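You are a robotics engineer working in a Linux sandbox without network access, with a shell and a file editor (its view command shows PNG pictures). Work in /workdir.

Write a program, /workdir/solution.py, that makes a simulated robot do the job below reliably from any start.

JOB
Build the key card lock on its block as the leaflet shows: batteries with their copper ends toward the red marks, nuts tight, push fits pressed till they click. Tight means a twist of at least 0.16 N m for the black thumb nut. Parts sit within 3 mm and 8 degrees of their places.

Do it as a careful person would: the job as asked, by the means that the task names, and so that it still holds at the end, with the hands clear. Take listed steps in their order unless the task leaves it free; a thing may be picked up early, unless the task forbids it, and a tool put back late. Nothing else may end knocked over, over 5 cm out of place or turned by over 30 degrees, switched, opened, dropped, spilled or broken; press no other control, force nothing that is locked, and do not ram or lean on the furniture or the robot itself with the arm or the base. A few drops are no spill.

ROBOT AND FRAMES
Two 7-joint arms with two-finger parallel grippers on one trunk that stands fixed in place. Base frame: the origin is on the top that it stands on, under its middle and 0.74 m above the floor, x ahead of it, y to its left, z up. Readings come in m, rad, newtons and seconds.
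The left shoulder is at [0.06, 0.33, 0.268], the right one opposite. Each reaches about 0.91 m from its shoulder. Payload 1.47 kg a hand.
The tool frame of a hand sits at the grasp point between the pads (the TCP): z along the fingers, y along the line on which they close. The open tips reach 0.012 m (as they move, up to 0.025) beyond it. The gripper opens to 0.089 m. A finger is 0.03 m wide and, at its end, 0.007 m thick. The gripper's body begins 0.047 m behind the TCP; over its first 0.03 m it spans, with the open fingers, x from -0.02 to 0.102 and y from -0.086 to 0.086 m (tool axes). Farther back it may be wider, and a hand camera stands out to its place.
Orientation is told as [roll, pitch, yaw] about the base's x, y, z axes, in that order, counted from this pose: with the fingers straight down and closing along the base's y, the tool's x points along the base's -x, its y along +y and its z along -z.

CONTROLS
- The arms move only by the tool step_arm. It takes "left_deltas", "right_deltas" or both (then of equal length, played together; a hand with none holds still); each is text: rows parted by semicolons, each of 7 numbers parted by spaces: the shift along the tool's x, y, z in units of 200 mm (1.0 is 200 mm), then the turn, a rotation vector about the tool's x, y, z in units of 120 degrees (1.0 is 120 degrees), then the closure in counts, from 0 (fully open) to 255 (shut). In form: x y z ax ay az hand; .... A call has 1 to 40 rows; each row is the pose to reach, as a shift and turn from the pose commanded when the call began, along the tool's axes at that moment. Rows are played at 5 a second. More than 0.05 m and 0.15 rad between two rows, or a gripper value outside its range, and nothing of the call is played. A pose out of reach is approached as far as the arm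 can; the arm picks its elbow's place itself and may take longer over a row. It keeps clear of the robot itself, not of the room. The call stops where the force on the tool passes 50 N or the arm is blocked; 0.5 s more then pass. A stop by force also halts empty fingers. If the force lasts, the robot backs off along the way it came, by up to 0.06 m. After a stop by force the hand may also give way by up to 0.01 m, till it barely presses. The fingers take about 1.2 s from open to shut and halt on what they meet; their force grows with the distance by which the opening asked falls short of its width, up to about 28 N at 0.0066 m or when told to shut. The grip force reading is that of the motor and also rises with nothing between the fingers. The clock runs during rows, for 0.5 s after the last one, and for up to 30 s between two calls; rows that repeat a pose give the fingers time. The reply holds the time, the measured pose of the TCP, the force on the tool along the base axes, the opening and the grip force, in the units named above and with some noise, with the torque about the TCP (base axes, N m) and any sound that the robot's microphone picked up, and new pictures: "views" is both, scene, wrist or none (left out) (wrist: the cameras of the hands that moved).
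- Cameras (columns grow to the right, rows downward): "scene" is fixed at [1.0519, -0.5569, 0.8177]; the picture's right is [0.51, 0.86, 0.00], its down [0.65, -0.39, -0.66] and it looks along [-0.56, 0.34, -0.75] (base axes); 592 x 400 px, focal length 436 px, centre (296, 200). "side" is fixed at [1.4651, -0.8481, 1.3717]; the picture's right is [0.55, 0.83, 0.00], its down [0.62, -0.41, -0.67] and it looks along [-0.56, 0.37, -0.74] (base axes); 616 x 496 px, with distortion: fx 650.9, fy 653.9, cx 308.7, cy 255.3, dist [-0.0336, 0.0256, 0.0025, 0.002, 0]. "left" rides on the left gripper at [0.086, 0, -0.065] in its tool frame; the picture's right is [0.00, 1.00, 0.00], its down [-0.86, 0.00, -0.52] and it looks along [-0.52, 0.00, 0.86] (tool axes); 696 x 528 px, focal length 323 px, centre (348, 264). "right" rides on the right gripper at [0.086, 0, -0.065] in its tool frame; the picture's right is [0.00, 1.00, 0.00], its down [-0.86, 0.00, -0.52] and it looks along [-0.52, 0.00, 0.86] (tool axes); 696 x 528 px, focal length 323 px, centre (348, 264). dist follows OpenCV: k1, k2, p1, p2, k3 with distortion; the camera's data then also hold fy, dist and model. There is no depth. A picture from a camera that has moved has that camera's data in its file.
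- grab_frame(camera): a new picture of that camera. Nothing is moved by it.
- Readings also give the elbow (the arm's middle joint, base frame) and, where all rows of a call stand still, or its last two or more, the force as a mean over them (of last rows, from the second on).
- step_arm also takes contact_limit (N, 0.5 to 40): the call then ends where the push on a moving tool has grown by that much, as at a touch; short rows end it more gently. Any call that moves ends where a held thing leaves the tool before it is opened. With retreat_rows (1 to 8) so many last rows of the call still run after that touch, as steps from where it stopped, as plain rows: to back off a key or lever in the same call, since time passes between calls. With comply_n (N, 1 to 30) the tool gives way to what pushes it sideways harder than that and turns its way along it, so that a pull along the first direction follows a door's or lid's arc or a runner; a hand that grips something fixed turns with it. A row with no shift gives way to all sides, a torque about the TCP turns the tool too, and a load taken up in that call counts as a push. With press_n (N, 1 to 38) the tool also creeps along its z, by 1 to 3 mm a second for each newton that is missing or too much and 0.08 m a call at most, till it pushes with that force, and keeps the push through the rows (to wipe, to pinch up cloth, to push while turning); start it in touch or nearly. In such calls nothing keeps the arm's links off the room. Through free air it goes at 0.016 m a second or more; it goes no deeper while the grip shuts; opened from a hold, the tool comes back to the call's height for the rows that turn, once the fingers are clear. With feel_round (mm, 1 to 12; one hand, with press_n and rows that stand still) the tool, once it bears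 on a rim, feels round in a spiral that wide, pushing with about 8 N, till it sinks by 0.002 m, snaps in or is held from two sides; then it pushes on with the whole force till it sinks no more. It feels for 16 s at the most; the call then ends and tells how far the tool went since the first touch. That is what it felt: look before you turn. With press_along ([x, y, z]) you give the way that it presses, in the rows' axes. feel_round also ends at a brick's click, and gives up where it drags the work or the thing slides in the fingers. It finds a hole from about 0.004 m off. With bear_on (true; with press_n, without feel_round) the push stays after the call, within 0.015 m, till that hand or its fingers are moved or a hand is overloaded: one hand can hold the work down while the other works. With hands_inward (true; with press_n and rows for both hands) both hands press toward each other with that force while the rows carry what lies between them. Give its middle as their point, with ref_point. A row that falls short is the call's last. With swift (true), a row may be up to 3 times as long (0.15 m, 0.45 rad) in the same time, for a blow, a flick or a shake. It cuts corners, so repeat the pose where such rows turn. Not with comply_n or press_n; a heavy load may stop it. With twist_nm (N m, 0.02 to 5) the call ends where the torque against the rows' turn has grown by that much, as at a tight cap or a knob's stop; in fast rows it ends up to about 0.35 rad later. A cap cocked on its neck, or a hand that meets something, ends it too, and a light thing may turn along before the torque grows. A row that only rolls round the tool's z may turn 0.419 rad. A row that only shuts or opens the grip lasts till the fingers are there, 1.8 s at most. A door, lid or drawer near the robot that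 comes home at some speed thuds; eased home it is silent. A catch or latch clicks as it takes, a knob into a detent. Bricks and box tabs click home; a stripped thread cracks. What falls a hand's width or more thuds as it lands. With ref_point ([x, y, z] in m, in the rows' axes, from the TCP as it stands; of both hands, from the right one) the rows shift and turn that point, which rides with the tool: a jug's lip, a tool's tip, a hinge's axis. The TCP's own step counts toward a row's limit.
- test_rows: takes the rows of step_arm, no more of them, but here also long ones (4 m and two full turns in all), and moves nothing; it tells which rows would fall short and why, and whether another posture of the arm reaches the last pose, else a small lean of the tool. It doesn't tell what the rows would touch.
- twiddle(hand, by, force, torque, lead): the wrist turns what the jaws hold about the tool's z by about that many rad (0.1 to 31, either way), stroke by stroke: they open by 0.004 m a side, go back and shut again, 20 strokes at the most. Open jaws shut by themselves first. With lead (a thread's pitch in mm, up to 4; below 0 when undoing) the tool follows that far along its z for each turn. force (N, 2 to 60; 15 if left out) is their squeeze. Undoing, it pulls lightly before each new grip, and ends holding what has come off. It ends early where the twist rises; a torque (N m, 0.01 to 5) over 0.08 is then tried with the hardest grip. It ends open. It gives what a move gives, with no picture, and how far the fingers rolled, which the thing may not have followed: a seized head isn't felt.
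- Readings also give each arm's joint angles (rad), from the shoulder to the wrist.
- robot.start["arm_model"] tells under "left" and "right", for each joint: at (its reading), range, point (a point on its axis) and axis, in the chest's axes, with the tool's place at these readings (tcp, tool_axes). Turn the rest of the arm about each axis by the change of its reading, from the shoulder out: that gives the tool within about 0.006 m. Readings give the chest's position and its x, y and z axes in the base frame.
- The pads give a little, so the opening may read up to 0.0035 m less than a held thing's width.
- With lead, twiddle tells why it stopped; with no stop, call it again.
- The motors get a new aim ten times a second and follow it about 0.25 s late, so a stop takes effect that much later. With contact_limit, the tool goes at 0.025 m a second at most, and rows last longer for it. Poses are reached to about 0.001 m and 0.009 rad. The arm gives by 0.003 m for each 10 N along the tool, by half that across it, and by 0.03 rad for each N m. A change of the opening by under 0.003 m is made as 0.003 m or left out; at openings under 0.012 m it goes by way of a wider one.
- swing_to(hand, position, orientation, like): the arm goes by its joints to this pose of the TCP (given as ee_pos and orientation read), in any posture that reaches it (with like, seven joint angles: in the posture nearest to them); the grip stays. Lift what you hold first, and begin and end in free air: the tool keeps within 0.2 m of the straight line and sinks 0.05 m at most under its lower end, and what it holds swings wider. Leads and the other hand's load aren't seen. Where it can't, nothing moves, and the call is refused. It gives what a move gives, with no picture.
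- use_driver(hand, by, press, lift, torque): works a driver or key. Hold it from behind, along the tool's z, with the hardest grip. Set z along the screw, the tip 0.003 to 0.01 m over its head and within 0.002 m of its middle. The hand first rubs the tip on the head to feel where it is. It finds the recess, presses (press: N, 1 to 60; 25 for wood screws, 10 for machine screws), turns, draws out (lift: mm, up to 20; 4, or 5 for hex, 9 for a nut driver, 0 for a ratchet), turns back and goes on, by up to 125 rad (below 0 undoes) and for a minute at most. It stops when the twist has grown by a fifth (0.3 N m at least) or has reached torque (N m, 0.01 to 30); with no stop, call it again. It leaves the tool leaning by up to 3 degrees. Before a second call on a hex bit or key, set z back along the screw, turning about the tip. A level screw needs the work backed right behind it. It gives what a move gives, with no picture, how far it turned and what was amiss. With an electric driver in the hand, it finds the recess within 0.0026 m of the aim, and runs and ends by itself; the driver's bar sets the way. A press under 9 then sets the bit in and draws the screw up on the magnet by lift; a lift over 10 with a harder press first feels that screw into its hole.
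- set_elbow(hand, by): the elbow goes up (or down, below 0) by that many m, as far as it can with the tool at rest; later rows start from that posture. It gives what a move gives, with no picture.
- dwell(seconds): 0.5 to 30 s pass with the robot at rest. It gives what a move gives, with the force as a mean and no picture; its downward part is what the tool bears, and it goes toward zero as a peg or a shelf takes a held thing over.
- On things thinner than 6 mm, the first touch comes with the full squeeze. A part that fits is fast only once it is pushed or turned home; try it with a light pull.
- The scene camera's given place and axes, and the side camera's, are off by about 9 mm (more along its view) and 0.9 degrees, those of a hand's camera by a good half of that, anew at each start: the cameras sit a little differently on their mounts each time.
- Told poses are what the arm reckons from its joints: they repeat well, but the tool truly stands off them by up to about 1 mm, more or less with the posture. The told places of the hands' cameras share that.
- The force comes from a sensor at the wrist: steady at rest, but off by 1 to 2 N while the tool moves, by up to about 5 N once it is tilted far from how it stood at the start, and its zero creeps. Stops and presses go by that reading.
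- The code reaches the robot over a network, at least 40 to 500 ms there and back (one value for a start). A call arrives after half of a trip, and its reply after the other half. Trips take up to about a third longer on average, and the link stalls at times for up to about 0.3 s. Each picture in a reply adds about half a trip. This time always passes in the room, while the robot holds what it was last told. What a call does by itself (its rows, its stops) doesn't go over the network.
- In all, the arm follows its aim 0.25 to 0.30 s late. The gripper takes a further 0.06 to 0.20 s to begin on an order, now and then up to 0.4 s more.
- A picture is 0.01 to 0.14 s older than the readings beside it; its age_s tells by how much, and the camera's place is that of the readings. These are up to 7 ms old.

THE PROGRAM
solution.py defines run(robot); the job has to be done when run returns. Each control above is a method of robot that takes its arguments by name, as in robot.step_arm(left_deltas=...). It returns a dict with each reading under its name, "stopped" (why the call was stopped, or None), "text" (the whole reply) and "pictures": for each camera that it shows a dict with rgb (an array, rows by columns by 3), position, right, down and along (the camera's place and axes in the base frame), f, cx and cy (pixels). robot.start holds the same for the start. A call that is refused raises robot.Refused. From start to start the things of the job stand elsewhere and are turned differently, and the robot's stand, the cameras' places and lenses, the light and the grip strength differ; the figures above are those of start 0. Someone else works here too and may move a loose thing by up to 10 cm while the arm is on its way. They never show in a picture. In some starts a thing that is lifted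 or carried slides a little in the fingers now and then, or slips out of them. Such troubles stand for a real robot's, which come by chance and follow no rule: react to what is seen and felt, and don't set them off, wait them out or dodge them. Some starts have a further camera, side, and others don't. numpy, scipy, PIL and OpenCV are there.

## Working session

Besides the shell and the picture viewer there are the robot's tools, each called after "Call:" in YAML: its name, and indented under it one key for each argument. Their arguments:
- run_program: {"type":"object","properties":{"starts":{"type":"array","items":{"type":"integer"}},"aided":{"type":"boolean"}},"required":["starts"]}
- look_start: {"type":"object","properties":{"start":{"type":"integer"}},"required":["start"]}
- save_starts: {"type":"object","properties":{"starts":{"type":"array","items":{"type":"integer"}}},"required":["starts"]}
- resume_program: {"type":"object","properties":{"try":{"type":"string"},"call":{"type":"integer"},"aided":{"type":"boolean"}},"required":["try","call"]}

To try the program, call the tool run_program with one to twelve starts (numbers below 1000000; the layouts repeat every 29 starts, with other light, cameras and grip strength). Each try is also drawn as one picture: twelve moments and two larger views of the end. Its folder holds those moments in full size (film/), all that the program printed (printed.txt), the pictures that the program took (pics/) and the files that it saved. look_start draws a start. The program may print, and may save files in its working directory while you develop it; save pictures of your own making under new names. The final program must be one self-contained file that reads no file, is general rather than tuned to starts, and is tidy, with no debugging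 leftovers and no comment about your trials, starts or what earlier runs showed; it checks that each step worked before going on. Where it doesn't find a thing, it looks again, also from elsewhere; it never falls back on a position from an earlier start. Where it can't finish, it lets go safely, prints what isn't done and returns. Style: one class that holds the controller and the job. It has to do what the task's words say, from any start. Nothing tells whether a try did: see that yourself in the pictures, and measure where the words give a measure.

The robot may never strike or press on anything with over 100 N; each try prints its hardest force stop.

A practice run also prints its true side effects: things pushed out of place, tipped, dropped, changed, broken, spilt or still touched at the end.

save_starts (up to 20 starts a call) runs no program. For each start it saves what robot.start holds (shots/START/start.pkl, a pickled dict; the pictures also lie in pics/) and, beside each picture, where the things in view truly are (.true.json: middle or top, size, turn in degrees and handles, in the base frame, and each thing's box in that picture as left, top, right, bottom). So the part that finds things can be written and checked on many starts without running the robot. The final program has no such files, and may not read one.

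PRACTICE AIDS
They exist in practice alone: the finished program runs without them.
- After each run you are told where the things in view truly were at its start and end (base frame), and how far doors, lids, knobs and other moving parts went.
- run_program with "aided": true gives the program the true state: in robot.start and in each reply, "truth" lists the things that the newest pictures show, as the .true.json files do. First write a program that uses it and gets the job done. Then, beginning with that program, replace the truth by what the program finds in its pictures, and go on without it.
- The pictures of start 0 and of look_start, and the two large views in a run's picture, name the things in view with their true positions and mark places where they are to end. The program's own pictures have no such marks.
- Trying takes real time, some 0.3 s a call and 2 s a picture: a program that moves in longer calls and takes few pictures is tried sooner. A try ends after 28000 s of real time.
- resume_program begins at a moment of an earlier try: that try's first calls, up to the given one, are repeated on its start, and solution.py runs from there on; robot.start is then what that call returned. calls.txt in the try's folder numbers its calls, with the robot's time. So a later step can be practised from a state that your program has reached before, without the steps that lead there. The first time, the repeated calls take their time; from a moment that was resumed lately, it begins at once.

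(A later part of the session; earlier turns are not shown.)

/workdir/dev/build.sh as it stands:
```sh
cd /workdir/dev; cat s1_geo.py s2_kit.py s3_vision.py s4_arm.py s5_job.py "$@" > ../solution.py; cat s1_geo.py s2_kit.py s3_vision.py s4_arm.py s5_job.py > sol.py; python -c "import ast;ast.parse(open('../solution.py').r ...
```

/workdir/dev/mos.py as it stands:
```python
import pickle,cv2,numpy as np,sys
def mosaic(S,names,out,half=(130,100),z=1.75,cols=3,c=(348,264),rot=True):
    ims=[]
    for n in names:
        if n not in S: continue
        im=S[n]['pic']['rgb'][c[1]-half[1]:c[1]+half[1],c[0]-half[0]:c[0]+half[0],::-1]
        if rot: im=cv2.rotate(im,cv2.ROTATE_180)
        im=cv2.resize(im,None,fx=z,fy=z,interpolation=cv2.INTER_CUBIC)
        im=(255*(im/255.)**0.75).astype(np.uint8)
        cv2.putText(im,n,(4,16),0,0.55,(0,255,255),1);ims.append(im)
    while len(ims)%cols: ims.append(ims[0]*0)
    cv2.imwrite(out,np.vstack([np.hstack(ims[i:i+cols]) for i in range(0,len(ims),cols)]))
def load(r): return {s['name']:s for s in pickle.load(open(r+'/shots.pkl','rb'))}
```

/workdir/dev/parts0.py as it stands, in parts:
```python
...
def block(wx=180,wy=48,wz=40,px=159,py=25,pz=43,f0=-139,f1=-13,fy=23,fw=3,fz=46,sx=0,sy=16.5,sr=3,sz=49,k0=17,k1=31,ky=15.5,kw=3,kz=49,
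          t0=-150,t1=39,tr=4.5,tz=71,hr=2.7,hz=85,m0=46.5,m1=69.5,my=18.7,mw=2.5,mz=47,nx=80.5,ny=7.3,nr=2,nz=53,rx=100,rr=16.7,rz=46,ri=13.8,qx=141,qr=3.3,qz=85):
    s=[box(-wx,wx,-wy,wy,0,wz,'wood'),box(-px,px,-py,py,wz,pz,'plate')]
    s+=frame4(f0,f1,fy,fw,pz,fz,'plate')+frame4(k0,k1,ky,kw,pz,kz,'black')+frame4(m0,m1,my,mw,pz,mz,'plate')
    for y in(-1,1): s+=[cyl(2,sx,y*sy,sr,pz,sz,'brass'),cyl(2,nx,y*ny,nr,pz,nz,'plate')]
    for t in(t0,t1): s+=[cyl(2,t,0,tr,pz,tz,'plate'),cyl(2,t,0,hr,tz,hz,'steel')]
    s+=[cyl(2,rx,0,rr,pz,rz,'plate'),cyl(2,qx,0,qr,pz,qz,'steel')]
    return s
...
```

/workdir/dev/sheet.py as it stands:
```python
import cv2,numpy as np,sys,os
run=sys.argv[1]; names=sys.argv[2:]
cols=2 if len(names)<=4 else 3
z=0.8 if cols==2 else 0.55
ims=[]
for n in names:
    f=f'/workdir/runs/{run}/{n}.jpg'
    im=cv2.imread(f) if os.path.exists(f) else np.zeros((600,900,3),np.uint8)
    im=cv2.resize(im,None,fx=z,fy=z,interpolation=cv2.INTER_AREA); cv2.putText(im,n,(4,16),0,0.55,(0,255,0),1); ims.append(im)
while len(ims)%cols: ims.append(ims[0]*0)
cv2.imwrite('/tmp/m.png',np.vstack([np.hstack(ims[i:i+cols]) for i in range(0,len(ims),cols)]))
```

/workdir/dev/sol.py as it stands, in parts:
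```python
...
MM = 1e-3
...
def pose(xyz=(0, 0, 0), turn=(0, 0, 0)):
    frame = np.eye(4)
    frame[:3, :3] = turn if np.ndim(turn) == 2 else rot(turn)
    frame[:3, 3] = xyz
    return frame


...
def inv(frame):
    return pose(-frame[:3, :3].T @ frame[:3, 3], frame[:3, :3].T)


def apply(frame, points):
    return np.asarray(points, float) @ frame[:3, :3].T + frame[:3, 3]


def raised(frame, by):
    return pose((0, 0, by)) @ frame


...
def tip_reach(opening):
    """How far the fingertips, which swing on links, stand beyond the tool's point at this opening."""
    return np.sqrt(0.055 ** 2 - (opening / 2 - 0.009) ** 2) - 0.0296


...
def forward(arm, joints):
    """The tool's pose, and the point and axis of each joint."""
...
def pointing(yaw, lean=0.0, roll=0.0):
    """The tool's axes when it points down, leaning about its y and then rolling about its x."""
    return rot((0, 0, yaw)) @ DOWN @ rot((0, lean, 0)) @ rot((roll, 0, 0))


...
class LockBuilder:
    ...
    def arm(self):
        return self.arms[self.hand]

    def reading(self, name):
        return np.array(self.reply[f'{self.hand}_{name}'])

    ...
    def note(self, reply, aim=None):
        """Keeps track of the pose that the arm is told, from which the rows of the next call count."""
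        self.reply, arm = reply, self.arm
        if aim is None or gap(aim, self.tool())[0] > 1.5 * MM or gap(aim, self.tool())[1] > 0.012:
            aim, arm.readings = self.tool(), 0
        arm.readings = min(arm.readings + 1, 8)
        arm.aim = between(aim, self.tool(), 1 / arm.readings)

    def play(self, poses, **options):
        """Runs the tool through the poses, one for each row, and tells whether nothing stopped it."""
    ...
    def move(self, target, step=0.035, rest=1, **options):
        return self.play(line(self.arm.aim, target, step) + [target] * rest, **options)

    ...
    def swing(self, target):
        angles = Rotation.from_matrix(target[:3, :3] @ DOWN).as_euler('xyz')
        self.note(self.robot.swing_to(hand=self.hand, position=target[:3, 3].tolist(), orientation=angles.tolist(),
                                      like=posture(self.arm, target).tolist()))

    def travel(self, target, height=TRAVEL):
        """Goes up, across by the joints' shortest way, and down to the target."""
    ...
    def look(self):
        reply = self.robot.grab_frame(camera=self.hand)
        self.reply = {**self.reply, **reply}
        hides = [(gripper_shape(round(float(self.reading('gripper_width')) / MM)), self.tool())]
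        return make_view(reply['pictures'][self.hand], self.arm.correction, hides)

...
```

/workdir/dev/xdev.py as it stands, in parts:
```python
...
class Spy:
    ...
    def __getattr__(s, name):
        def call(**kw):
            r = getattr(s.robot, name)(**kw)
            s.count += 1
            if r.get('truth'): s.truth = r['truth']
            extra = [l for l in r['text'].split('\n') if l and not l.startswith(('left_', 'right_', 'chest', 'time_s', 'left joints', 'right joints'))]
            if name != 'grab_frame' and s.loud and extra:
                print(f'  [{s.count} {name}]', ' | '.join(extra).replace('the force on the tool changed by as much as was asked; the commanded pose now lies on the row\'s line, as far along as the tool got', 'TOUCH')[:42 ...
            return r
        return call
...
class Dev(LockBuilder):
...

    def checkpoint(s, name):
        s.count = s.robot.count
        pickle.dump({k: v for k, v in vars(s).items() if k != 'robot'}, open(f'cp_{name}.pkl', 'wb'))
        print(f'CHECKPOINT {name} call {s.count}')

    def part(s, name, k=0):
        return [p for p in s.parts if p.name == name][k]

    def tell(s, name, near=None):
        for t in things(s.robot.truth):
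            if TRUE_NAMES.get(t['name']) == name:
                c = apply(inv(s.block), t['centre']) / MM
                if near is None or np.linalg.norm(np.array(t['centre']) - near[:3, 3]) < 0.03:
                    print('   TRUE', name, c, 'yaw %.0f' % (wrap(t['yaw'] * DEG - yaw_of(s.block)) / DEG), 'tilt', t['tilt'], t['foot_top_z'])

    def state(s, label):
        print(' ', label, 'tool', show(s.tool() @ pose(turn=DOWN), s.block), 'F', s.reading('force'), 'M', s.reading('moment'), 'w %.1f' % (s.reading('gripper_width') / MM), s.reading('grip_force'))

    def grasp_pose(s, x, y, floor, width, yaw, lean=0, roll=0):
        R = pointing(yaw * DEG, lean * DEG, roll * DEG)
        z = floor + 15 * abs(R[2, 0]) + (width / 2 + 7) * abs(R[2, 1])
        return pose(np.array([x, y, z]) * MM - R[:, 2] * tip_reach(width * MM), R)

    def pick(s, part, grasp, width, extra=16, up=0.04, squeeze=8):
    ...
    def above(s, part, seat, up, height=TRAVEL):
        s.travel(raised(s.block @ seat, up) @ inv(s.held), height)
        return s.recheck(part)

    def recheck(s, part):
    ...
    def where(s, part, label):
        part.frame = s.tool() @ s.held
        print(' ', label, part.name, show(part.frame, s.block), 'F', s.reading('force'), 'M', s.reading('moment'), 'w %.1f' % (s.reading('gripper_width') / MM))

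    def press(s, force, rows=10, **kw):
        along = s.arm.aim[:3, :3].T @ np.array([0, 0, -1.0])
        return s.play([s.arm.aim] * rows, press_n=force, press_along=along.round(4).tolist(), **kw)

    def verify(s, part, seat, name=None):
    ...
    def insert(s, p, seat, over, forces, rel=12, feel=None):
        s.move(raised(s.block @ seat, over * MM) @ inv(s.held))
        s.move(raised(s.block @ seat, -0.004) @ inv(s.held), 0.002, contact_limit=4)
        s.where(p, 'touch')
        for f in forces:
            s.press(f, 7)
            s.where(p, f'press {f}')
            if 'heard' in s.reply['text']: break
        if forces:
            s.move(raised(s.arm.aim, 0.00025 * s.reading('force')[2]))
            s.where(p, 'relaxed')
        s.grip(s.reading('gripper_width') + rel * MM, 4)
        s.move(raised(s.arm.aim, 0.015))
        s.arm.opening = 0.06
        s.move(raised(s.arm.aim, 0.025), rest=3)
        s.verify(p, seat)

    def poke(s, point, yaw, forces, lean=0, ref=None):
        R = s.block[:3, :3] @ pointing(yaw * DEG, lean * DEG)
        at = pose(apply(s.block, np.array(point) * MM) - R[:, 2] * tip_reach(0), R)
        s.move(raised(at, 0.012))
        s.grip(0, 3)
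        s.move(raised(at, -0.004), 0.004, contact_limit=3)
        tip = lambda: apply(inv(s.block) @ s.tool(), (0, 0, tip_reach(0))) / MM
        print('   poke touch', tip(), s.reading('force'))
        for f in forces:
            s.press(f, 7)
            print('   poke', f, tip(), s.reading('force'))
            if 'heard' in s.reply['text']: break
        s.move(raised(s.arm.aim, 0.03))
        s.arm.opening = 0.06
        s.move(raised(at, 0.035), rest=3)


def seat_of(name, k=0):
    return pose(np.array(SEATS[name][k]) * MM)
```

View /tmp/m.png

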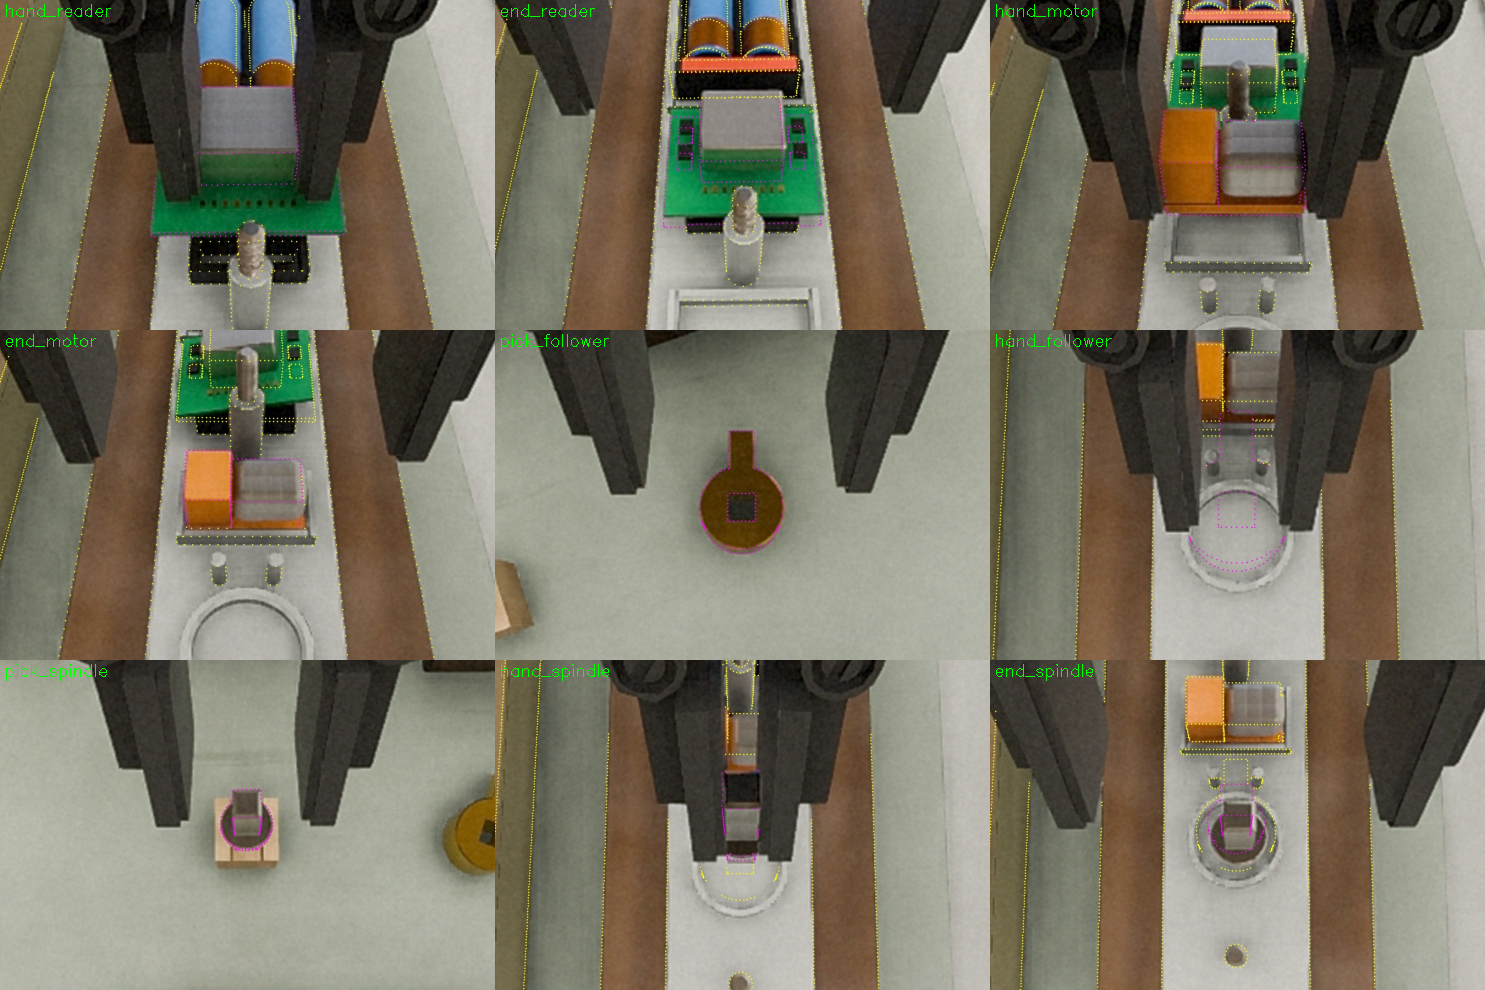

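```bash
cd /workdir/dev
python - <<'EOF'
s=open('xdev.py').read()
s=s.replace("""            if r.get('truth'): s.truth = r['truth']
""","""            if r.get('truth'): s.truth = r['truth']
            open('log.txt', 'a').write(f'#### {s.count} {name} {str(kw)[-330:]}\\n' + r['text'] + '\\n')
""")
open('xdev.py','w').write(s)
EOF
cat > /tmp/x1.py <<'EOF'
def give(arm, q):
    tool, points, axes = forward(arm, q)
    J = np.cross(axes, apply(tool, (0, 0, 0.02)) - points).T
    return J @ np.diag(1 / np.array([1500, 1500, 1000, 1000, 1000, 800, 800.])) @ J.T

def run(robot):
    d = Dev(robot, '/workdir/runs/009_start0/cp_cal.pkl')
    for x in (-80, 120):
        R = d.block[:3, :3] @ pointing(np.pi)
        at = pose(apply(d.block, np.array((x, -38, 40.3)) * MM) - R[:, 2] * tip_reach(0), R)
        d.arm.opening = 0
        d.travel(raised(at, 0.01), 0.14)
        def touch():
            d.move(raised(at, 0.006)); d.move(raised(at, -0.004), 0.002, contact_limit=2); d.play([d.arm.aim] * 3); d.state('touch')
        touch()
        C = give(d.arm, d.reading('joint angles')); print(C * 1000)
        base = d.arm.aim.copy(); cur = np.zeros(3)
        for off in [(0, 0, -3), (0, 0, -6), (-1.5, 0, -6), (-1.5, -1.5, -6), (-3, -1.5, -9), (-4, -1.5, -9), (0, 0, 0)]:
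            off = np.array(off) * MM
            d.arm.aim = pose(cur) @ base
            d.play([pose(off) @ base] * 5); cur = off
            print(off / MM, 'moved', (d.tool()[:3, 3] - base[:3, 3]) / MM, 'F', d.reading('mean force'), 'model', C @ d.reading('mean force') / MM, d.reading('joint angles'))
        d.arm.aim = base
        touch()
        along = d.arm.aim[:3, :3].T @ -C[:, 2]; along /= np.linalg.norm(along)
        d.play([d.arm.aim] * 10, press_n=30, press_along=along.round(4).tolist()); d.state('slanted')
        d.move(raised(d.arm.aim, 0.025))
        touch()
        try:
            d.play([d.arm.aim] * 10, press_n=30, comply_n=2); d.state('comply')
        except robot.Refused as e:
            print('refused', e)
        d.move(raised(d.arm.aim, 0.025))
    d.tell('nut')
EOF
sh build.sh xdev.py /tmp/x1.py
python -c "
from mos import *
S=load('../runs/006_start0')
mosaic(S,['read_90_60','read_340_60','read_340_31','read_180_31','read_270_31','read_180_0'],'/tmp/m2.png',half=(80,60),z=3)"
```

```text
(no output)
```

Call:
resume_program:
  try: "009_start0"
  call: 11
  aided: true

```text
start 0: the program ran to its end; ended at 97 s after 42 calls; force stops 0; side effects: wj lock block is still touched; picture: runs/012_start0/film.png
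truly, at the start (base frame, m): lock test block middle [0.581, -0.098, 0.051], turned 8.0 degrees; brass follower middle [0.822, -0.091, 0.015], turned -12.0 degrees; square spindle middle [0.84, -0.176, 0.033], turned 8.0 degrees; lock cover middle [0.598, -0.213, 0.025], turned 8.0 degrees; battery holder middle [0.321, -0.292, 0.016], turned 12.0 degrees; lock battery middle [0.258, -0.173, 0.015], turned 8.0 degrees; lock battery middle [0.342, -0.161, 0.015], turned -172.0 degrees; lock battery middle [0.266, -0.228, 0.015], turned -172.0 degrees; lock battery middle [0.35, -0.215, 0.015], turned 8.0 degrees; card reader module middle [0.472, -0.316, 0.019], turned 8.0 degrees; clutch motor middle [0.55, -0.304, 0.017], turned 78.0 degrees; black thumb nut middle [0.634, -0.292, 0.015], turned 8.0 degrees; black thumb nut middle [0.696, -0.283, 0.015], turned 8.0 degrees; lever handle middle [0.909, -0.135, 0.029], turned 8.0 degrees; privacy turn middle [0.763, -0.273, 0.02], turned 38.0 degrees; door lock leaflet middle [0.492, 0.119, 0.133], turned 5.0 degrees
truly, at the end (base frame, m): lock test block middle [0.581, -0.098, 0.051], turned 8.0 degrees; brass follower middle [0.822, -0.091, 0.015], turned -12.0 degrees; square spindle middle [0.84, -0.176, 0.033], turned 8.0 degrees; lock cover middle [0.598, -0.213, 0.025], turned 8.0 degrees; battery holder middle [0.321, -0.292, 0.016], turned 12.0 degrees; lock battery middle [0.258, -0.173, 0.015], turned 8.0 degrees; lock battery middle [0.342, -0.161, 0.015], turned -172.0 degrees; lock battery middle [0.266, -0.228, 0.015], turned -172.0 degrees; lock battery middle [0.35, -0.215, 0.015], turned 8.0 degrees; card reader module middle [0.472, -0.316, 0.019], turned 8.0 degrees; clutch motor middle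 [0.55, -0.304, 0.017], turned 78.0 degrees; black thumb nut middle [0.634, -0.292, 0.015], turned 8.0 degrees; black thumb nut middle [0.696, -0.283, 0.015], turned 8.0 degrees; lever handle middle [0.909, -0.135, 0.029], turned 8.0 degrees; privacy turn middle [0.763, -0.273, 0.02], turned 38.0 degrees; door lock kit board middle [0.592, -0.172, 0.016], turned 8.0 degrees
] [ 0.04  0.29  0.36  2.18 -0.16  0.68  0.36]
[0. 0. 0.] moved [-0.3  0.   0. ] F [-0.09 -0.09  0.64] model [0.12 0.02 0.14] [ 0.04  0.3   0.36  2.17 -0.16  0.69  0.36]
  [24 step_arm] stopped in row 6 (right hand): TOUCH
  touch tool (-80.07 -38.07 64.90 | -0.00 -0.00 -179.94) F [-0.2 -0.2  0.1] M [ 0.02 -0.03  0.01] w 0.0 22.8
  slanted tool (-81.63 -38.34 65.60 | -4.23 -0.63 179.90) F [16.8  5.6 23.7] M [ 0.02 -0.12  0.02] w 0.0 22.8
  [29 step_arm] stopped in row 6 (right hand): TOUCH
  touch tool (-79.72 -38.43 65.00 | -0.00 -0.00 -179.94) F [-0.1 -0.3  0.2] M [ 0.04  0.   -0.01] w 0.0 22.6
  comply tool (-79.61 -38.34 64.90 | 0.00 0.00 179.83) F [-2.1 -1.  29.4] M [ 0.05 -0.18 -0.02] w 0.0 22.2
  [35 step_arm] stopped in row 5 (right hand): TOUCH
  touch tool (119.80 -38.07 65.00 | 0.27 -0.00 179.83) F [-0.1  0.   0.6] M [-0.01 -0.01  0.  ] w 0.0 22.6
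[[ 0.29 -0.15  0.25]
 [-0.15  0.64  0.08]
 [ 0.25  0.08  0.48]]
[ 0.  0. -3.] moved [0.15 0.05 0.  ] F [-3.2  -1.25  4.7 ] model [0.42 0.07 1.35] [ 0.16  0.93  0.26  1.12 -0.23  1.12  0.28]
[ 0.  0. -6.] moved [0.15 0.05 0.  ] F [-6.45 -2.38  9.02] model [0.71 0.18 2.52] [ 0.16  0.93  0.26  1.13 -0.23  1.11  0.28]
[-1.5  0.  -6. ] moved [0.05 0.05 0.  ] F [-1.37 -0.71  7.23] model [1.51 0.36 3.07] [ 0.16  0.92  0.26  1.14 -0.23  1.11  0.28]
[-1.5 -1.5 -6. ] moved [0.05 0.05 0.  ] F [-1.41  0.7   7.15] model [1.27 1.26 3.14] [ 0.16  0.92  0.26  1.14 -0.23  1.1   0.28]
[-3.  -1.5 -9. ] moved [-0.05 -0.05  0.1 ] F [-0.48  0.9  10.37] model [2.31 1.52 4.94] [ 0.16  0.92  0.26  1.15 -0.23  1.1   0.28]
[-4.  -1.5 -9. ] moved [-0.15 -0.05  0.1 ] F [1.47 0.81 9.92] model [2.79 1.14 5.2 ] [ 0.16  0.92  0.26  1.15 -0.23  1.09  0.28]
[0. 0. 0.] moved [-0.05 -0.05  0.  ] F [0.06 0.1  0.33] model [0.09 0.08 0.18] [ 0.16  0.93  0.26  1.13 -0.23  1.11  0.28]
  [45 step_arm] stopped in row 6 (right hand): TOUCH
  touch tool (120.62 -37.99 65.00 | 0.36 0.18 -179.66) F [-0.2  0.   0.4] M [-0.02 -0.01  0.  ] w 0.0 22.5
  slanted tool (118.97 -38.25 65.70 | 4.22 0.64 -179.71) F [12.2  4.2 27. ] M [-0.07  0.01  0.07] w 0.0 22.4
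  [50 step_arm] stopped in row 4 (right hand): TOUCH
  touch tool (119.47 -37.61 65.00 | 0.27 -0.00 179.77) F [ 0.  -0.1  0.4] M [ 0.    0.02 -0.01] w 0.0 22.8
  comply tool (119.58 -37.53 64.90 | -0.18 -0.18 179.94) F [-2.5 -0.9 28.7] M [ 0.07 -0.33 -0.02] w 0.0 21.8
   TRUE nut [  23.37 -200.45    7.  ] yaw -0 tilt 0 [0.008, 0.022]
   TRUE nut [  86.02 -200.67    7.  ] yaw -0 tilt 0 [0.008, 0.022]
```

View /tmp/m2.png

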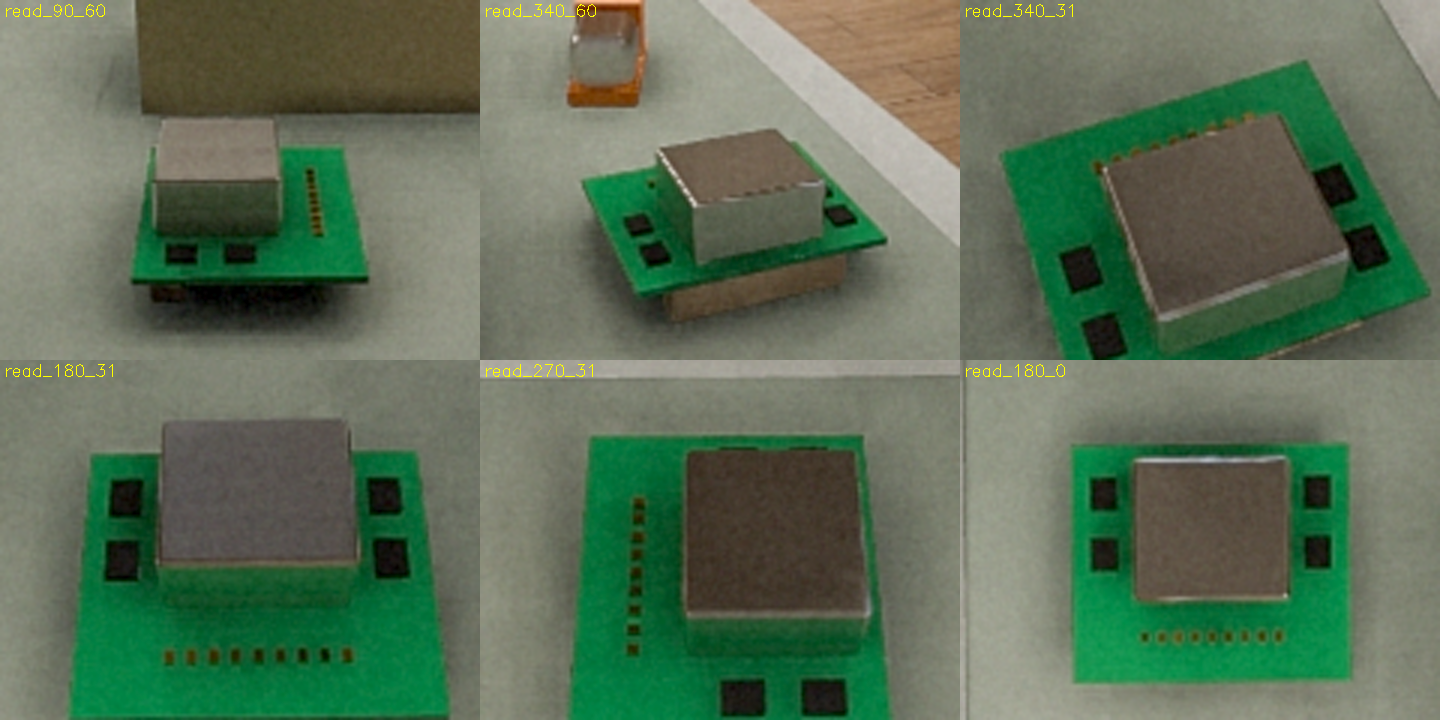

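```bash
cd /workdir/dev
python - <<'EOF'
s=open('xdev.py').read()
s=s.replace("press_along=along.round(4).tolist(), **kw)","press_along=along.round(4).tolist(), **{'comply_n': 1.5, **kw})")
s=s.replace("""            s.move(raised(s.arm.aim, 0.00025 * s.reading('force')[2]))
""","""            s.press(1, 7)
""")
s=s.replace("""        s.move(raised(s.arm.aim, 0.03))
        s.arm.opening = 0.06
""","""        s.press(1, 7)
        s.move(raised(s.arm.aim, 0.01))
        s.arm.opening = 0.06
""")
s=s.replace("""    def checkpoint(s, name):
""","""    def checkpoint(s, name, sync=False):
        if sync: s.swing(raised(s.arm.aim, 0.06))
""")
open('xdev.py','w').write(s)
EOF
cat > /tmp/x1.py <<'EOF'
def run(robot):
    d = Dev(robot, '/workdir/runs/009_start0/cp_cal.pkl')
    F = (8, 14, 20, 26, 32, 38)
    p = d.part('reader'); seat = seat_of('reader')
    d.pick(p, d.grasp_pose(3, 0, 13, 22, 180), 22)
    d.above(p, seat, 0.02)
    d.checkpoint('reader_above')
    d.insert(p, seat, 10, F)
    d.poke((11 - 3, 0, 42.1 + 20.7 + 3), 180, F)
    d.verify(p, seat, 'reader_poked')
    d.checkpoint('reader', 1)
    p = d.part('follower'); seat = seat_of('follower')
    d.pick(p, d.grasp_pose(6, 0, 4.3, 25.4, 180, 25), 25.4)
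    d.above(p, seat, 0.02)
    d.insert(p, seat, 13, (8, 14, 20))
    d.checkpoint('follower', 1)
    p = d.part('spindle'); seat = seat_of('spindle')
    d.pick(p, d.grasp_pose(0, 0, 28, 8, 180, 25), 8)
    d.above(p, seat, 0.025)
    d.checkpoint('spindle_above')
    d.insert(p, seat, 16, (8, 14, 20))
    d.checkpoint('spindle', 1)
EOF
sh build.sh xdev.py /tmp/x1.py
```

```text
(no output)
```

Call:
resume_program:
  try: "009_start0"
  call: 11
  aided: true

```text
start 0: the program ran to its end; ended at 147 s after 72 calls; force stops 0; side effects: none; picture: runs/013_start0/film.png
truly, at the start (base frame, m): lock test block middle [0.581, -0.098, 0.051], turned 8.0 degrees; brass follower middle [0.822, -0.091, 0.015], turned -12.0 degrees; square spindle middle [0.84, -0.176, 0.033], turned 8.0 degrees; lock cover middle [0.598, -0.213, 0.025], turned 8.0 degrees; battery holder middle [0.321, -0.292, 0.016], turned 12.0 degrees; lock battery middle [0.258, -0.173, 0.015], turned 8.0 degrees; lock battery middle [0.342, -0.161, 0.015], turned -172.0 degrees; lock battery middle [0.266, -0.228, 0.015], turned -172.0 degrees; lock battery middle [0.35, -0.215, 0.015], turned 8.0 degrees; card reader module middle [0.472, -0.316, 0.019], turned 8.0 degrees; clutch motor middle [0.55, -0.304, 0.017], turned 78.0 degrees; black thumb nut middle [0.634, -0.292, 0.015], turned 8.0 degrees; black thumb nut middle [0.696, -0.283, 0.015], turned 8.0 degrees; lever handle middle [0.909, -0.135, 0.029], turned 8.0 degrees; privacy turn middle [0.763, -0.273, 0.02], turned 38.0 degrees; door lock leaflet middle [0.492, 0.119, 0.133], turned 5.0 degrees
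truly, at the end (base frame, m): lock test block middle [0.581, -0.098, 0.051], turned 8.0 degrees; brass follower middle [0.673, -0.084, 0.058], turned 9.0 degrees; square spindle middle [0.678, -0.084, 0.076], turned 9.0 degrees; lock cover middle [0.598, -0.213, 0.025], turned 8.0 degrees; battery holder middle [0.321, -0.292, 0.016], turned 12.0 degrees; lock battery middle [0.258, -0.173, 0.015], turned 8.0 degrees; lock battery middle [0.342, -0.161, 0.015], turned -172.0 degrees; lock battery middle [0.266, -0.227, 0.015], turned -172.0 degrees; lock battery middle [0.35, -0.215, 0.015], turned 8.0 degrees; card reader module middle [0.592, -0.096, 0.061], turned 9.0 degrees; clutch motor middle [0.55, -0.304, 0.017], turned 78.0 degrees; black thumb nut middle [0.634, -0.292, 0.015], turned 8.0 degrees; black thumb nut middle [0.696, -0.283, 0.015], turned 8.0 degrees; lever handle middle [0.91, -0.135, 0.029], turned 8.0 degrees; privacy turn middle [0.763, -0.273, 0.02], turned 38.0 degrees; door lock kit board middle [0.592, -0.172, 0.016], turned 8.0 degrees
] [-0.2 -0.1  1.1]
   poke 8 [ 7.4  -0.02 63.42] [-2.  -1.4  7.9]
   poke 14 [ 7.06 -0.19 63.22] [-2.1 -0.6 14.1]
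   poke 20 [ 7.28 -0.21 62.92] [-1.5 -0.3 20.8]
   poke 26 [ 7.27 -0.22 62.82] [-0.1 -0.2 25.7]
   poke 32 [ 7.36 -0.24 62.82] [-0.4  0.4 31.9]
   poke 38 [ 7.33 -0.18 62.72] [ 2.3  1.  36.3]
reader lies (10.60 0.09 41.65 | -0.10 -0.49 1.15) share 0.84
   TRUE reader [10.72 -0.3  52.61] yaw 1 tilt 1 [0.052, 0.071]
CHECKPOINT reader call 45
follower found (244.44 -30.47 -0.93 | 0.05 0.14 -20.93) share 0.82
  gripped tool (240.11 -28.62 33.08 | -34.58 6.45 155.58) F [-0.9 -0.1 -0.1] M [ 0.02 -0.11  0.02] w 26.0 27.4
follower in hand moved (-0.03 -0.29 0.01 | -0.04 0.05 0.34) share 0.46
  block moved (-0.17 -0.33 -0.13 | -0.07 -0.02 -0.01) share 0.87
  [55 step_arm] stopped in row 9 (right hand): TOUCH
  touch follower (98.96 -0.27 45.35 | 0.04 0.08 0.20) F [-1.3  0.1 -0.9] M [ 0.02 -0.16 -0.02] w 26.0
  press 8 follower (98.18 -0.26 43.78 | 0.14 -0.32 0.19) F [-2.7 -0.9  6.7] M [ 0.01 -0.11 -0.01] w 26.0
  press 14 follower (97.88 -0.36 41.73 | 0.30 -0.90 0.26) F [1.5 1.1 9. ] M [ 0.04 -0.18 -0.03] w 26.0
  press 20 follower (97.95 -0.36 41.74 | 0.30 -1.01 0.26) F [-2.8 -0.9 19.9] M [-0.08 -0.13 -0.03] w 26.0
  relaxed follower (97.79 -0.41 41.81 | 0.40 -0.61 0.31) F [1.4 0.9 1.7] M [ 0.   -0.19 -0.02] w 26.0
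follower lies (98.52 -0.33 42.44 | 0.50 -1.09 0.95) share 0.65
   TRUE follower [92.34 -1.13 49.47] yaw 2 tilt 0 [0.051, 0.064]
CHECKPOINT follower call 64
spindle found (243.41 -115.47 -1.28 | 0.16 0.17 2.51) share 0.79
  gripped tool (233.41 -115.95 55.85 | 38.19 1.02 -173.59) F [-0.8  0.2 -0.3] M [ 0.01 -0.13 -0.02] w 8.0 27.9
spindle in hand moved (0.75 0.34 0.30 | 0.06 0.39 0.07) share 0.61
  block moved (-0.06 0.14 -0.01 | -0.01 -0.11 0.00) share 0.86
CHECKPOINT spindle_above call 72
  touch spindle (99.41 -0.22 42.73 | 0.12 -0.08 0.12) F [-2.4 -0.5  2.5] M [ 0.03 -0.11 -0.01] w 8.0
  press 8 spindle (99.56 -0.07 42.72 | 0.22 -0.54 0.17) F [-1.9  0.1  7.9] M [-0.01 -0.15 -0.03] w 8.0
  press 14 spindle (99.86 -0.08 42.71 | 0.22 -0.94 0.06) F [-2.5 -0.9 13. ] M [ 0.   -0.17 -0.02] w 8.0
  press 20 spindle (100.69 0.16 42.55 | 0.37 -1.57 0.13) F [-2.7 -0.7 19.2] M [-0.01 -0.23 -0.02] w 8.0
  relaxed spindle (98.73 -0.30 42.58 | 0.32 -0.77 0.22) F [1.7 0.7 1.4] M [ 0.06 -0.28 -0.01] w 8.0
spindle lies (98.39 -0.02 45.95 | 1.06 0.40 0.35) share 0.85
   TRUE spindle [97.46 -1.17 67.09] yaw 1 tilt 0 [0.051, 0.102]
CHECKPOINT spindle call 83
```

```bash
cd /workdir; head -20 runs/013_start0/printed.txt | cut -c1-170;  python dev/sheet.py 013_start0 hand_reader end_reader reader_poked hand_follower end_follower hand_spindle end_spindle
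```

```text
reader found (-139.77 -199.86 0.00 | 0.00 0.00 0.06) share 0.80
  gripped tool (-136.73 -200.20 37.80 | -0.00 0.27 -179.94) F [ 0.1 -0.1  0.1] M [0.01 0.01 0.  ] w 22.0 26.8
reader in hand moved (0.08 0.05 -0.59 | -0.04 -0.61 -0.08) share 0.46
  block moved (0.14 -0.01 -0.28 | 0.00 -0.04 0.01) share 0.84
CHECKPOINT reader_above call 19
  [21 step_arm] stopped in row 4 (right hand): TOUCH
  touch reader (10.73 0.51 48.22 | 0.02 0.12 -0.03) F [-0.1  0.  -0.1] M [ 0.03 -0.01  0.  ] w 22.0
  press 8 reader (10.74 0.59 47.10 | 0.07 -0.34 -0.03) F [-1.7 -0.3  8.4] M [-0.03 -0.01  0.  ] w 22.0
  press 14 reader (10.69 0.74 46.38 | 0.08 -0.68 -0.03) F [-1.9 -0.8 14.2] M [-0.05 -0.05  0.  ] w 22.0
  press 20 reader (10.73 0.76 45.96 | 0.36 -1.08 -0.03) F [-2.  -0.3 18.8] M [ 0.07 -0.07  0.  ] w 22.0
  press 26 reader (10.23 0.38 41.96 | -0.33 -1.08 -0.15) F [-0.8  0.  25.6] M [ 0.06  0.13 -0.01] w 22.0
  [26 step_arm] heard: snap
  press 32 reader (10.18 0.41 41.78 | -0.38 -0.68 -0.14) F [ 0.6  0.6 31.7] M [ 0.02  0.29 -0.01] w 22.0
  relaxed reader (9.94 0.28 41.87 | -0.50 -0.79 -0.14) F [2.3 1.2 2.7] M [0.06 0.27 0.02] w 22.0
reader lies (10.65 0.29 42.61 | -0.32 -0.58 0.14) share 0.78
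   TRUE reader [ 9.85 -0.36 53.87] yaw -0 tilt 1 [0.052, 0.072]
  [34 step_arm] stopped in row 6 (right hand): TOUCH
   poke touch [ 7.41 -0.15 63.61] [-0.2 -0.1  1.1]
   poke 8 [ 7.4  -0.02 63.42] [-2.  -1.4  7.9]
   poke 14 [ 7.06 -0.19 63.22] [-2.1 -0.6 14.1]
```

View /tmp/m.png

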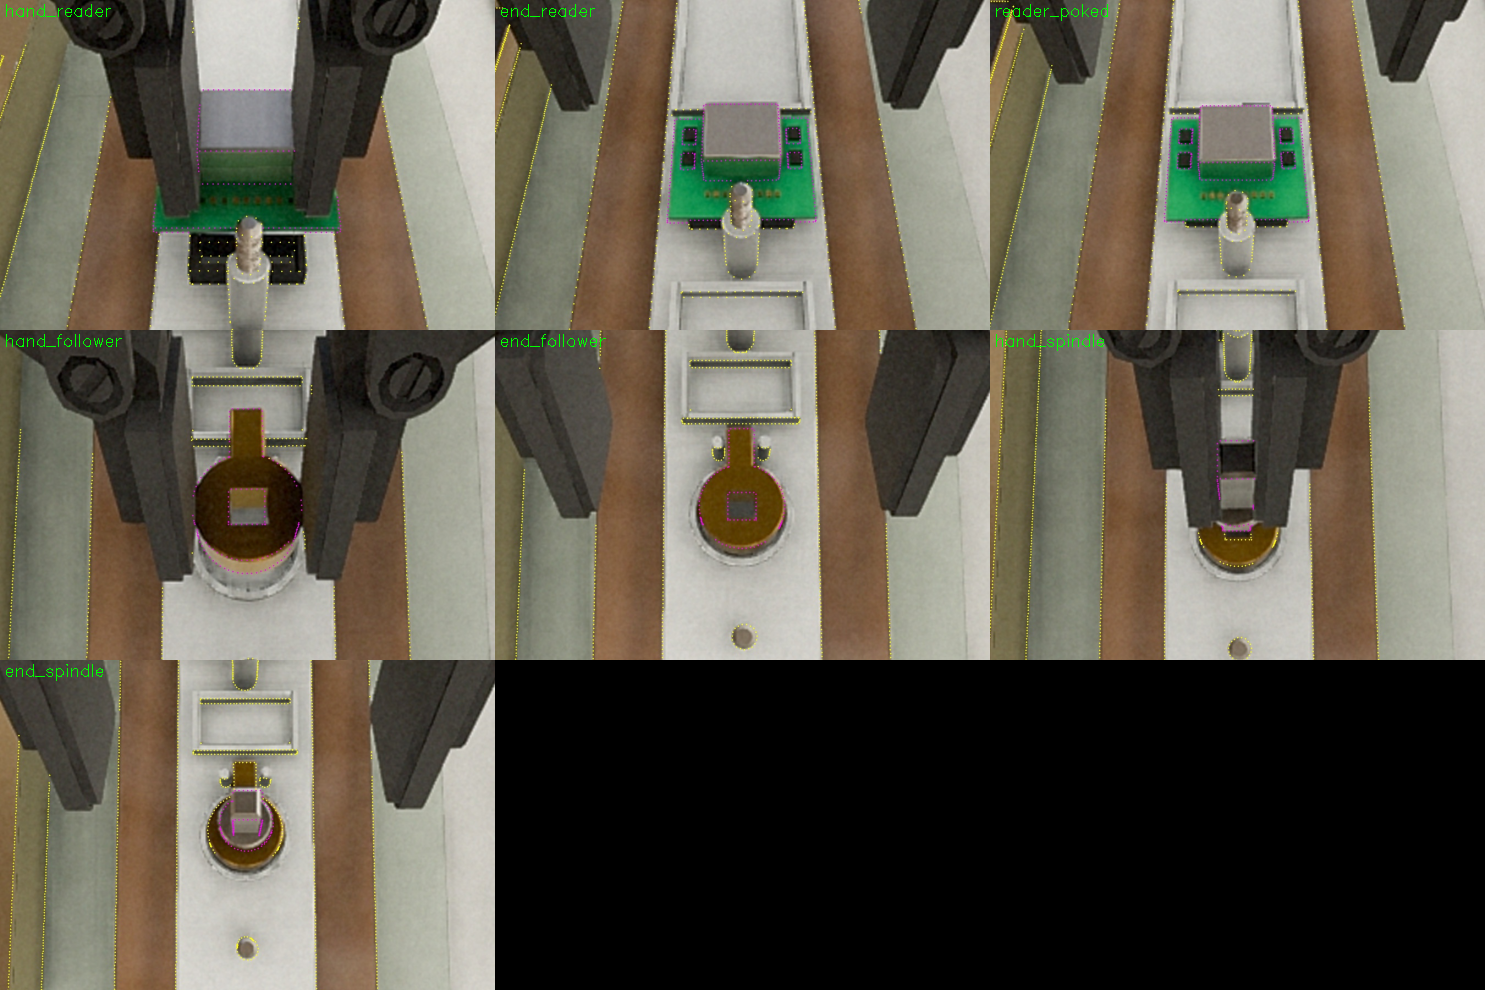

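```bash
cd /workdir/dev
cat > /tmp/x1.py <<'EOF'
def run(robot):
    d = Dev(robot, '/workdir/runs/013_start0/cp_spindle.pkl')
    F = (8, 14, 20, 26, 32, 38)
    d.poke((99, 0, 94.3), 180, (10, 25, 38))
    d.tell('spindle')
    d.checkpoint('poked', 1)
    p = d.part('cover'); seat = seat_of('cover')
    d.pick(p, d.grasp_pose(0, 0, 10, 58, 180), 58, extra=20, up=0.05)
    d.where(p, 'lifted')
    d.above(p, seat, 0.06, 0.16)
    d.move(raised(d.block @ seat, 0.03) @ inv(d.held), 0.01, contact_limit=4)
    d.where(p, 'half')
    d.recheck(p)
    d.checkpoint('cover_half')
    d.insert(p, seat, 25, (8, 20, 30))
    d.checkpoint('cover', 1)
    p = d.part('nut'); seat = seat_of('nut', 1)
    d.pick(p, d.grasp_pose(0, 0, 3, 22.3, 180), 22.3)
    d.above(p, seat, 0.02)
    d.checkpoint('nut_above')
    d.move(raised(d.block @ seat, 0.014) @ inv(d.held))
    d.move(raised(d.block @ seat, -0.002) @ inv(d.held), 0.002, contact_limit=3)
    d.where(p, 'touch')
    d.press(4, 6)
    d.where(p, 'press')
    d.tell('nut')
    for k in range(3):
        d.note(d.robot.twiddle(hand='right', by=6.28, force=15, torque=0.25, lead=0.8))
        d.where(p, 'twiddled'); d.state('')
        d.look(); d.tell('nut')
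    d.checkpoint('nut')
EOF
sh build.sh xdev.py /tmp/x1.py
```

```text
(no output)
```

Call:
resume_program:
  try: "013_start0"
  call: 83
  aided: true

```text
start 0: the program ran to its end; ended at 302 s after 48 calls; force stops 0; side effects: none; picture: runs/014_start0/film.png
truly, at the start (base frame, m): lock test block middle [0.581, -0.098, 0.051], turned 8.0 degrees; brass follower middle [0.822, -0.091, 0.015], turned -12.0 degrees; square spindle middle [0.84, -0.176, 0.033], turned 8.0 degrees; lock cover middle [0.598, -0.213, 0.025], turned 8.0 degrees; battery holder middle [0.321, -0.292, 0.016], turned 12.0 degrees; lock battery middle [0.258, -0.173, 0.015], turned 8.0 degrees; lock battery middle [0.342, -0.161, 0.015], turned -172.0 degrees; lock battery middle [0.266, -0.228, 0.015], turned -172.0 degrees; lock battery middle [0.35, -0.215, 0.015], turned 8.0 degrees; card reader module middle [0.472, -0.316, 0.019], turned 8.0 degrees; clutch motor middle [0.55, -0.304, 0.017], turned 78.0 degrees; black thumb nut middle [0.634, -0.292, 0.015], turned 8.0 degrees; black thumb nut middle [0.696, -0.283, 0.015], turned 8.0 degrees; lever handle middle [0.909, -0.135, 0.029], turned 8.0 degrees; privacy turn middle [0.763, -0.273, 0.02], turned 38.0 degrees; door lock leaflet middle [0.492, 0.119, 0.133], turned 5.0 degrees
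truly, at the end (base frame, m): lock test block middle [0.581, -0.098, 0.051], turned 8.0 degrees; brass follower middle [0.673, -0.084, 0.058], turned 8.0 degrees; square spindle middle [0.678, -0.084, 0.076], turned 8.0 degrees; lock cover middle [0.58, -0.098, 0.065], turned 8.0 degrees; battery holder middle [0.321, -0.292, 0.016], turned 12.0 degrees; lock battery middle [0.258, -0.173, 0.015], turned 8.0 degrees; lock battery middle [0.342, -0.161, 0.015], turned -172.0 degrees; lock battery middle [0.266, -0.227, 0.015], turned -172.0 degrees; lock battery middle [0.35, -0.215, 0.015], turned 8.0 degrees; card reader module middle [0.592, -0.096, 0.061], turned 9.0 degrees; clutch motor middle [0.55, -0.304, 0.017], turned 78.0 degrees; black thumb nut middle [0.619, -0.092, 0.091], turned 9.0 degrees; black thumb nut middle [0.696, -0.283, 0.015], turned 8.0 degrees; lever handle middle [0.91, -0.135, 0.029], turned 8.0 degrees; privacy turn middle [0.763, -0.273, 0.02], turned 38.0 degrees; door lock kit board middle [0.592, -0.172, 0.016], turned 8.0 degrees
M [-0.14  0.14 -0.03] w 58.0
  [110 step_arm] stops so far: 1
  [111 step_arm] stops so far: 1
  [112 step_arm] stops so far: 1
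cover lies (-0.59 -0.66 40.61 | 0.01 0.07 0.11) share 0.86
   TRUE cover [-0.85 -0.86 56.8 ] yaw -0 tilt 0 [0.048, 0.082]
  [114 swing_to] stops so far: 1
CHECKPOINT cover call 114
  [115 step_arm] stops so far: 1
nut found (24.26 -200.28 -0.24 | -0.01 0.12 -3.48) share 0.79
  [117 step_arm] stops so far: 1
  [118 step_arm] stops so far: 1
  [119 step_arm] stops so far: 1
  gripped tool (24.34 -200.56 27.76 | 0.18 0.01 176.43) F [ 0.2 -0.2  0.2] M [0.04 0.02 0.  ] w 21.6 27.3
  [120 step_arm] stops so far: 1
  [121 step_arm] stops so far: 1
nut in hand moved (-0.33 -0.10 -0.05 | -0.03 0.72 0.00) share 0.29
  block moved (0.54 -0.30 -0.21 | 0.02 0.01 0.03) share 0.97
CHECKPOINT nut_above call 122
  [123 step_arm] stops so far: 1
  [124 step_arm] stops so far: 1 | stopped in row 6 (right hand): TOUCH
  touch nut (38.29 0.25 78.99 | -0.17 0.03 0.39) F [-0.1  0.1  0.1] M [-0.01  0.03  0.02] w 21.6
  [125 step_arm] stops so far: 1
  press nut (38.29 0.25 78.89 | -0.17 0.03 0.39) F [0.2 0.8 2.7] M [-0.04  0.06  0.02] w 21.6
   TRUE nut [38.11 -0.36 85.94] yaw 1 tilt 0 [0.087, 0.101]
   TRUE nut [  85.87 -200.68    6.93] yaw -1 tilt 0 [0.008, 0.022]
  [126 twiddle] stops so far: 1 | fingers rolled: 6.283 | strokes: 4
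  twiddled nut (37.89 -0.01 77.79 | 0.06 0.32 0.16) F [ 0.2  0.1 -0.3] M [-0.02  0.03  0.  ] w 32.4
   tool (38.06 -0.24 105.84 | 0.64 0.14 -179.93) F [ 0.2  0.1 -0.3] M [-0.02  0.03  0.  ] w 32.4 0.0
   TRUE nut [38.11 -0.36 84.94] yaw 0 tilt 0 [0.086, 0.1]
   TRUE nut [  85.87 -200.68    6.93] yaw -1 tilt 0 [0.008, 0.022]
  [128 twiddle] stops so far: 1 | fingers rolled: 6.283 | strokes: 4
  twiddled nut (38.51 0.18 76.69 | 0.23 0.32 0.28) F [ 0.3  0.1 -0.1] M [-0.01  0.04  0.  ] w 32.4
   tool (38.68 -0.13 104.74 | 0.64 0.41 -179.82) F [ 0.3  0.1 -0.1] M [-0.01  0.04  0.  ] w 32.4 0.2
   TRUE nut [38.11 -0.36 83.94] yaw 0 tilt 0 [0.085, 0.099]
   TRUE nut [  85.87 -200.68    6.93] yaw -1 tilt 0 [0.008, 0.022]
  [130 twiddle] stops so far: 1 | fingers rolled: 6.283 | strokes: 4
  twiddled nut (38.12 0.23 75.59 | 0.58 0.03 0.40) F [ 0.3  0.4 -0.1] M [-0.06  0.04  0.  ] w 32.4
   tool (38.16 -0.25 103.64 | 1.09 0.96 -179.69) F [ 0.3  0.4 -0.1] M [-0.06  0.04  0.  ] w 32.4 0.1
   TRUE nut [38.1  -0.36 82.94] yaw 0 tilt 0 [0.084, 0.098]
   TRUE nut [  85.87 -200.68    6.93] yaw -1 tilt 0 [0.008, 0.022]
CHECKPOINT nut call 131
```

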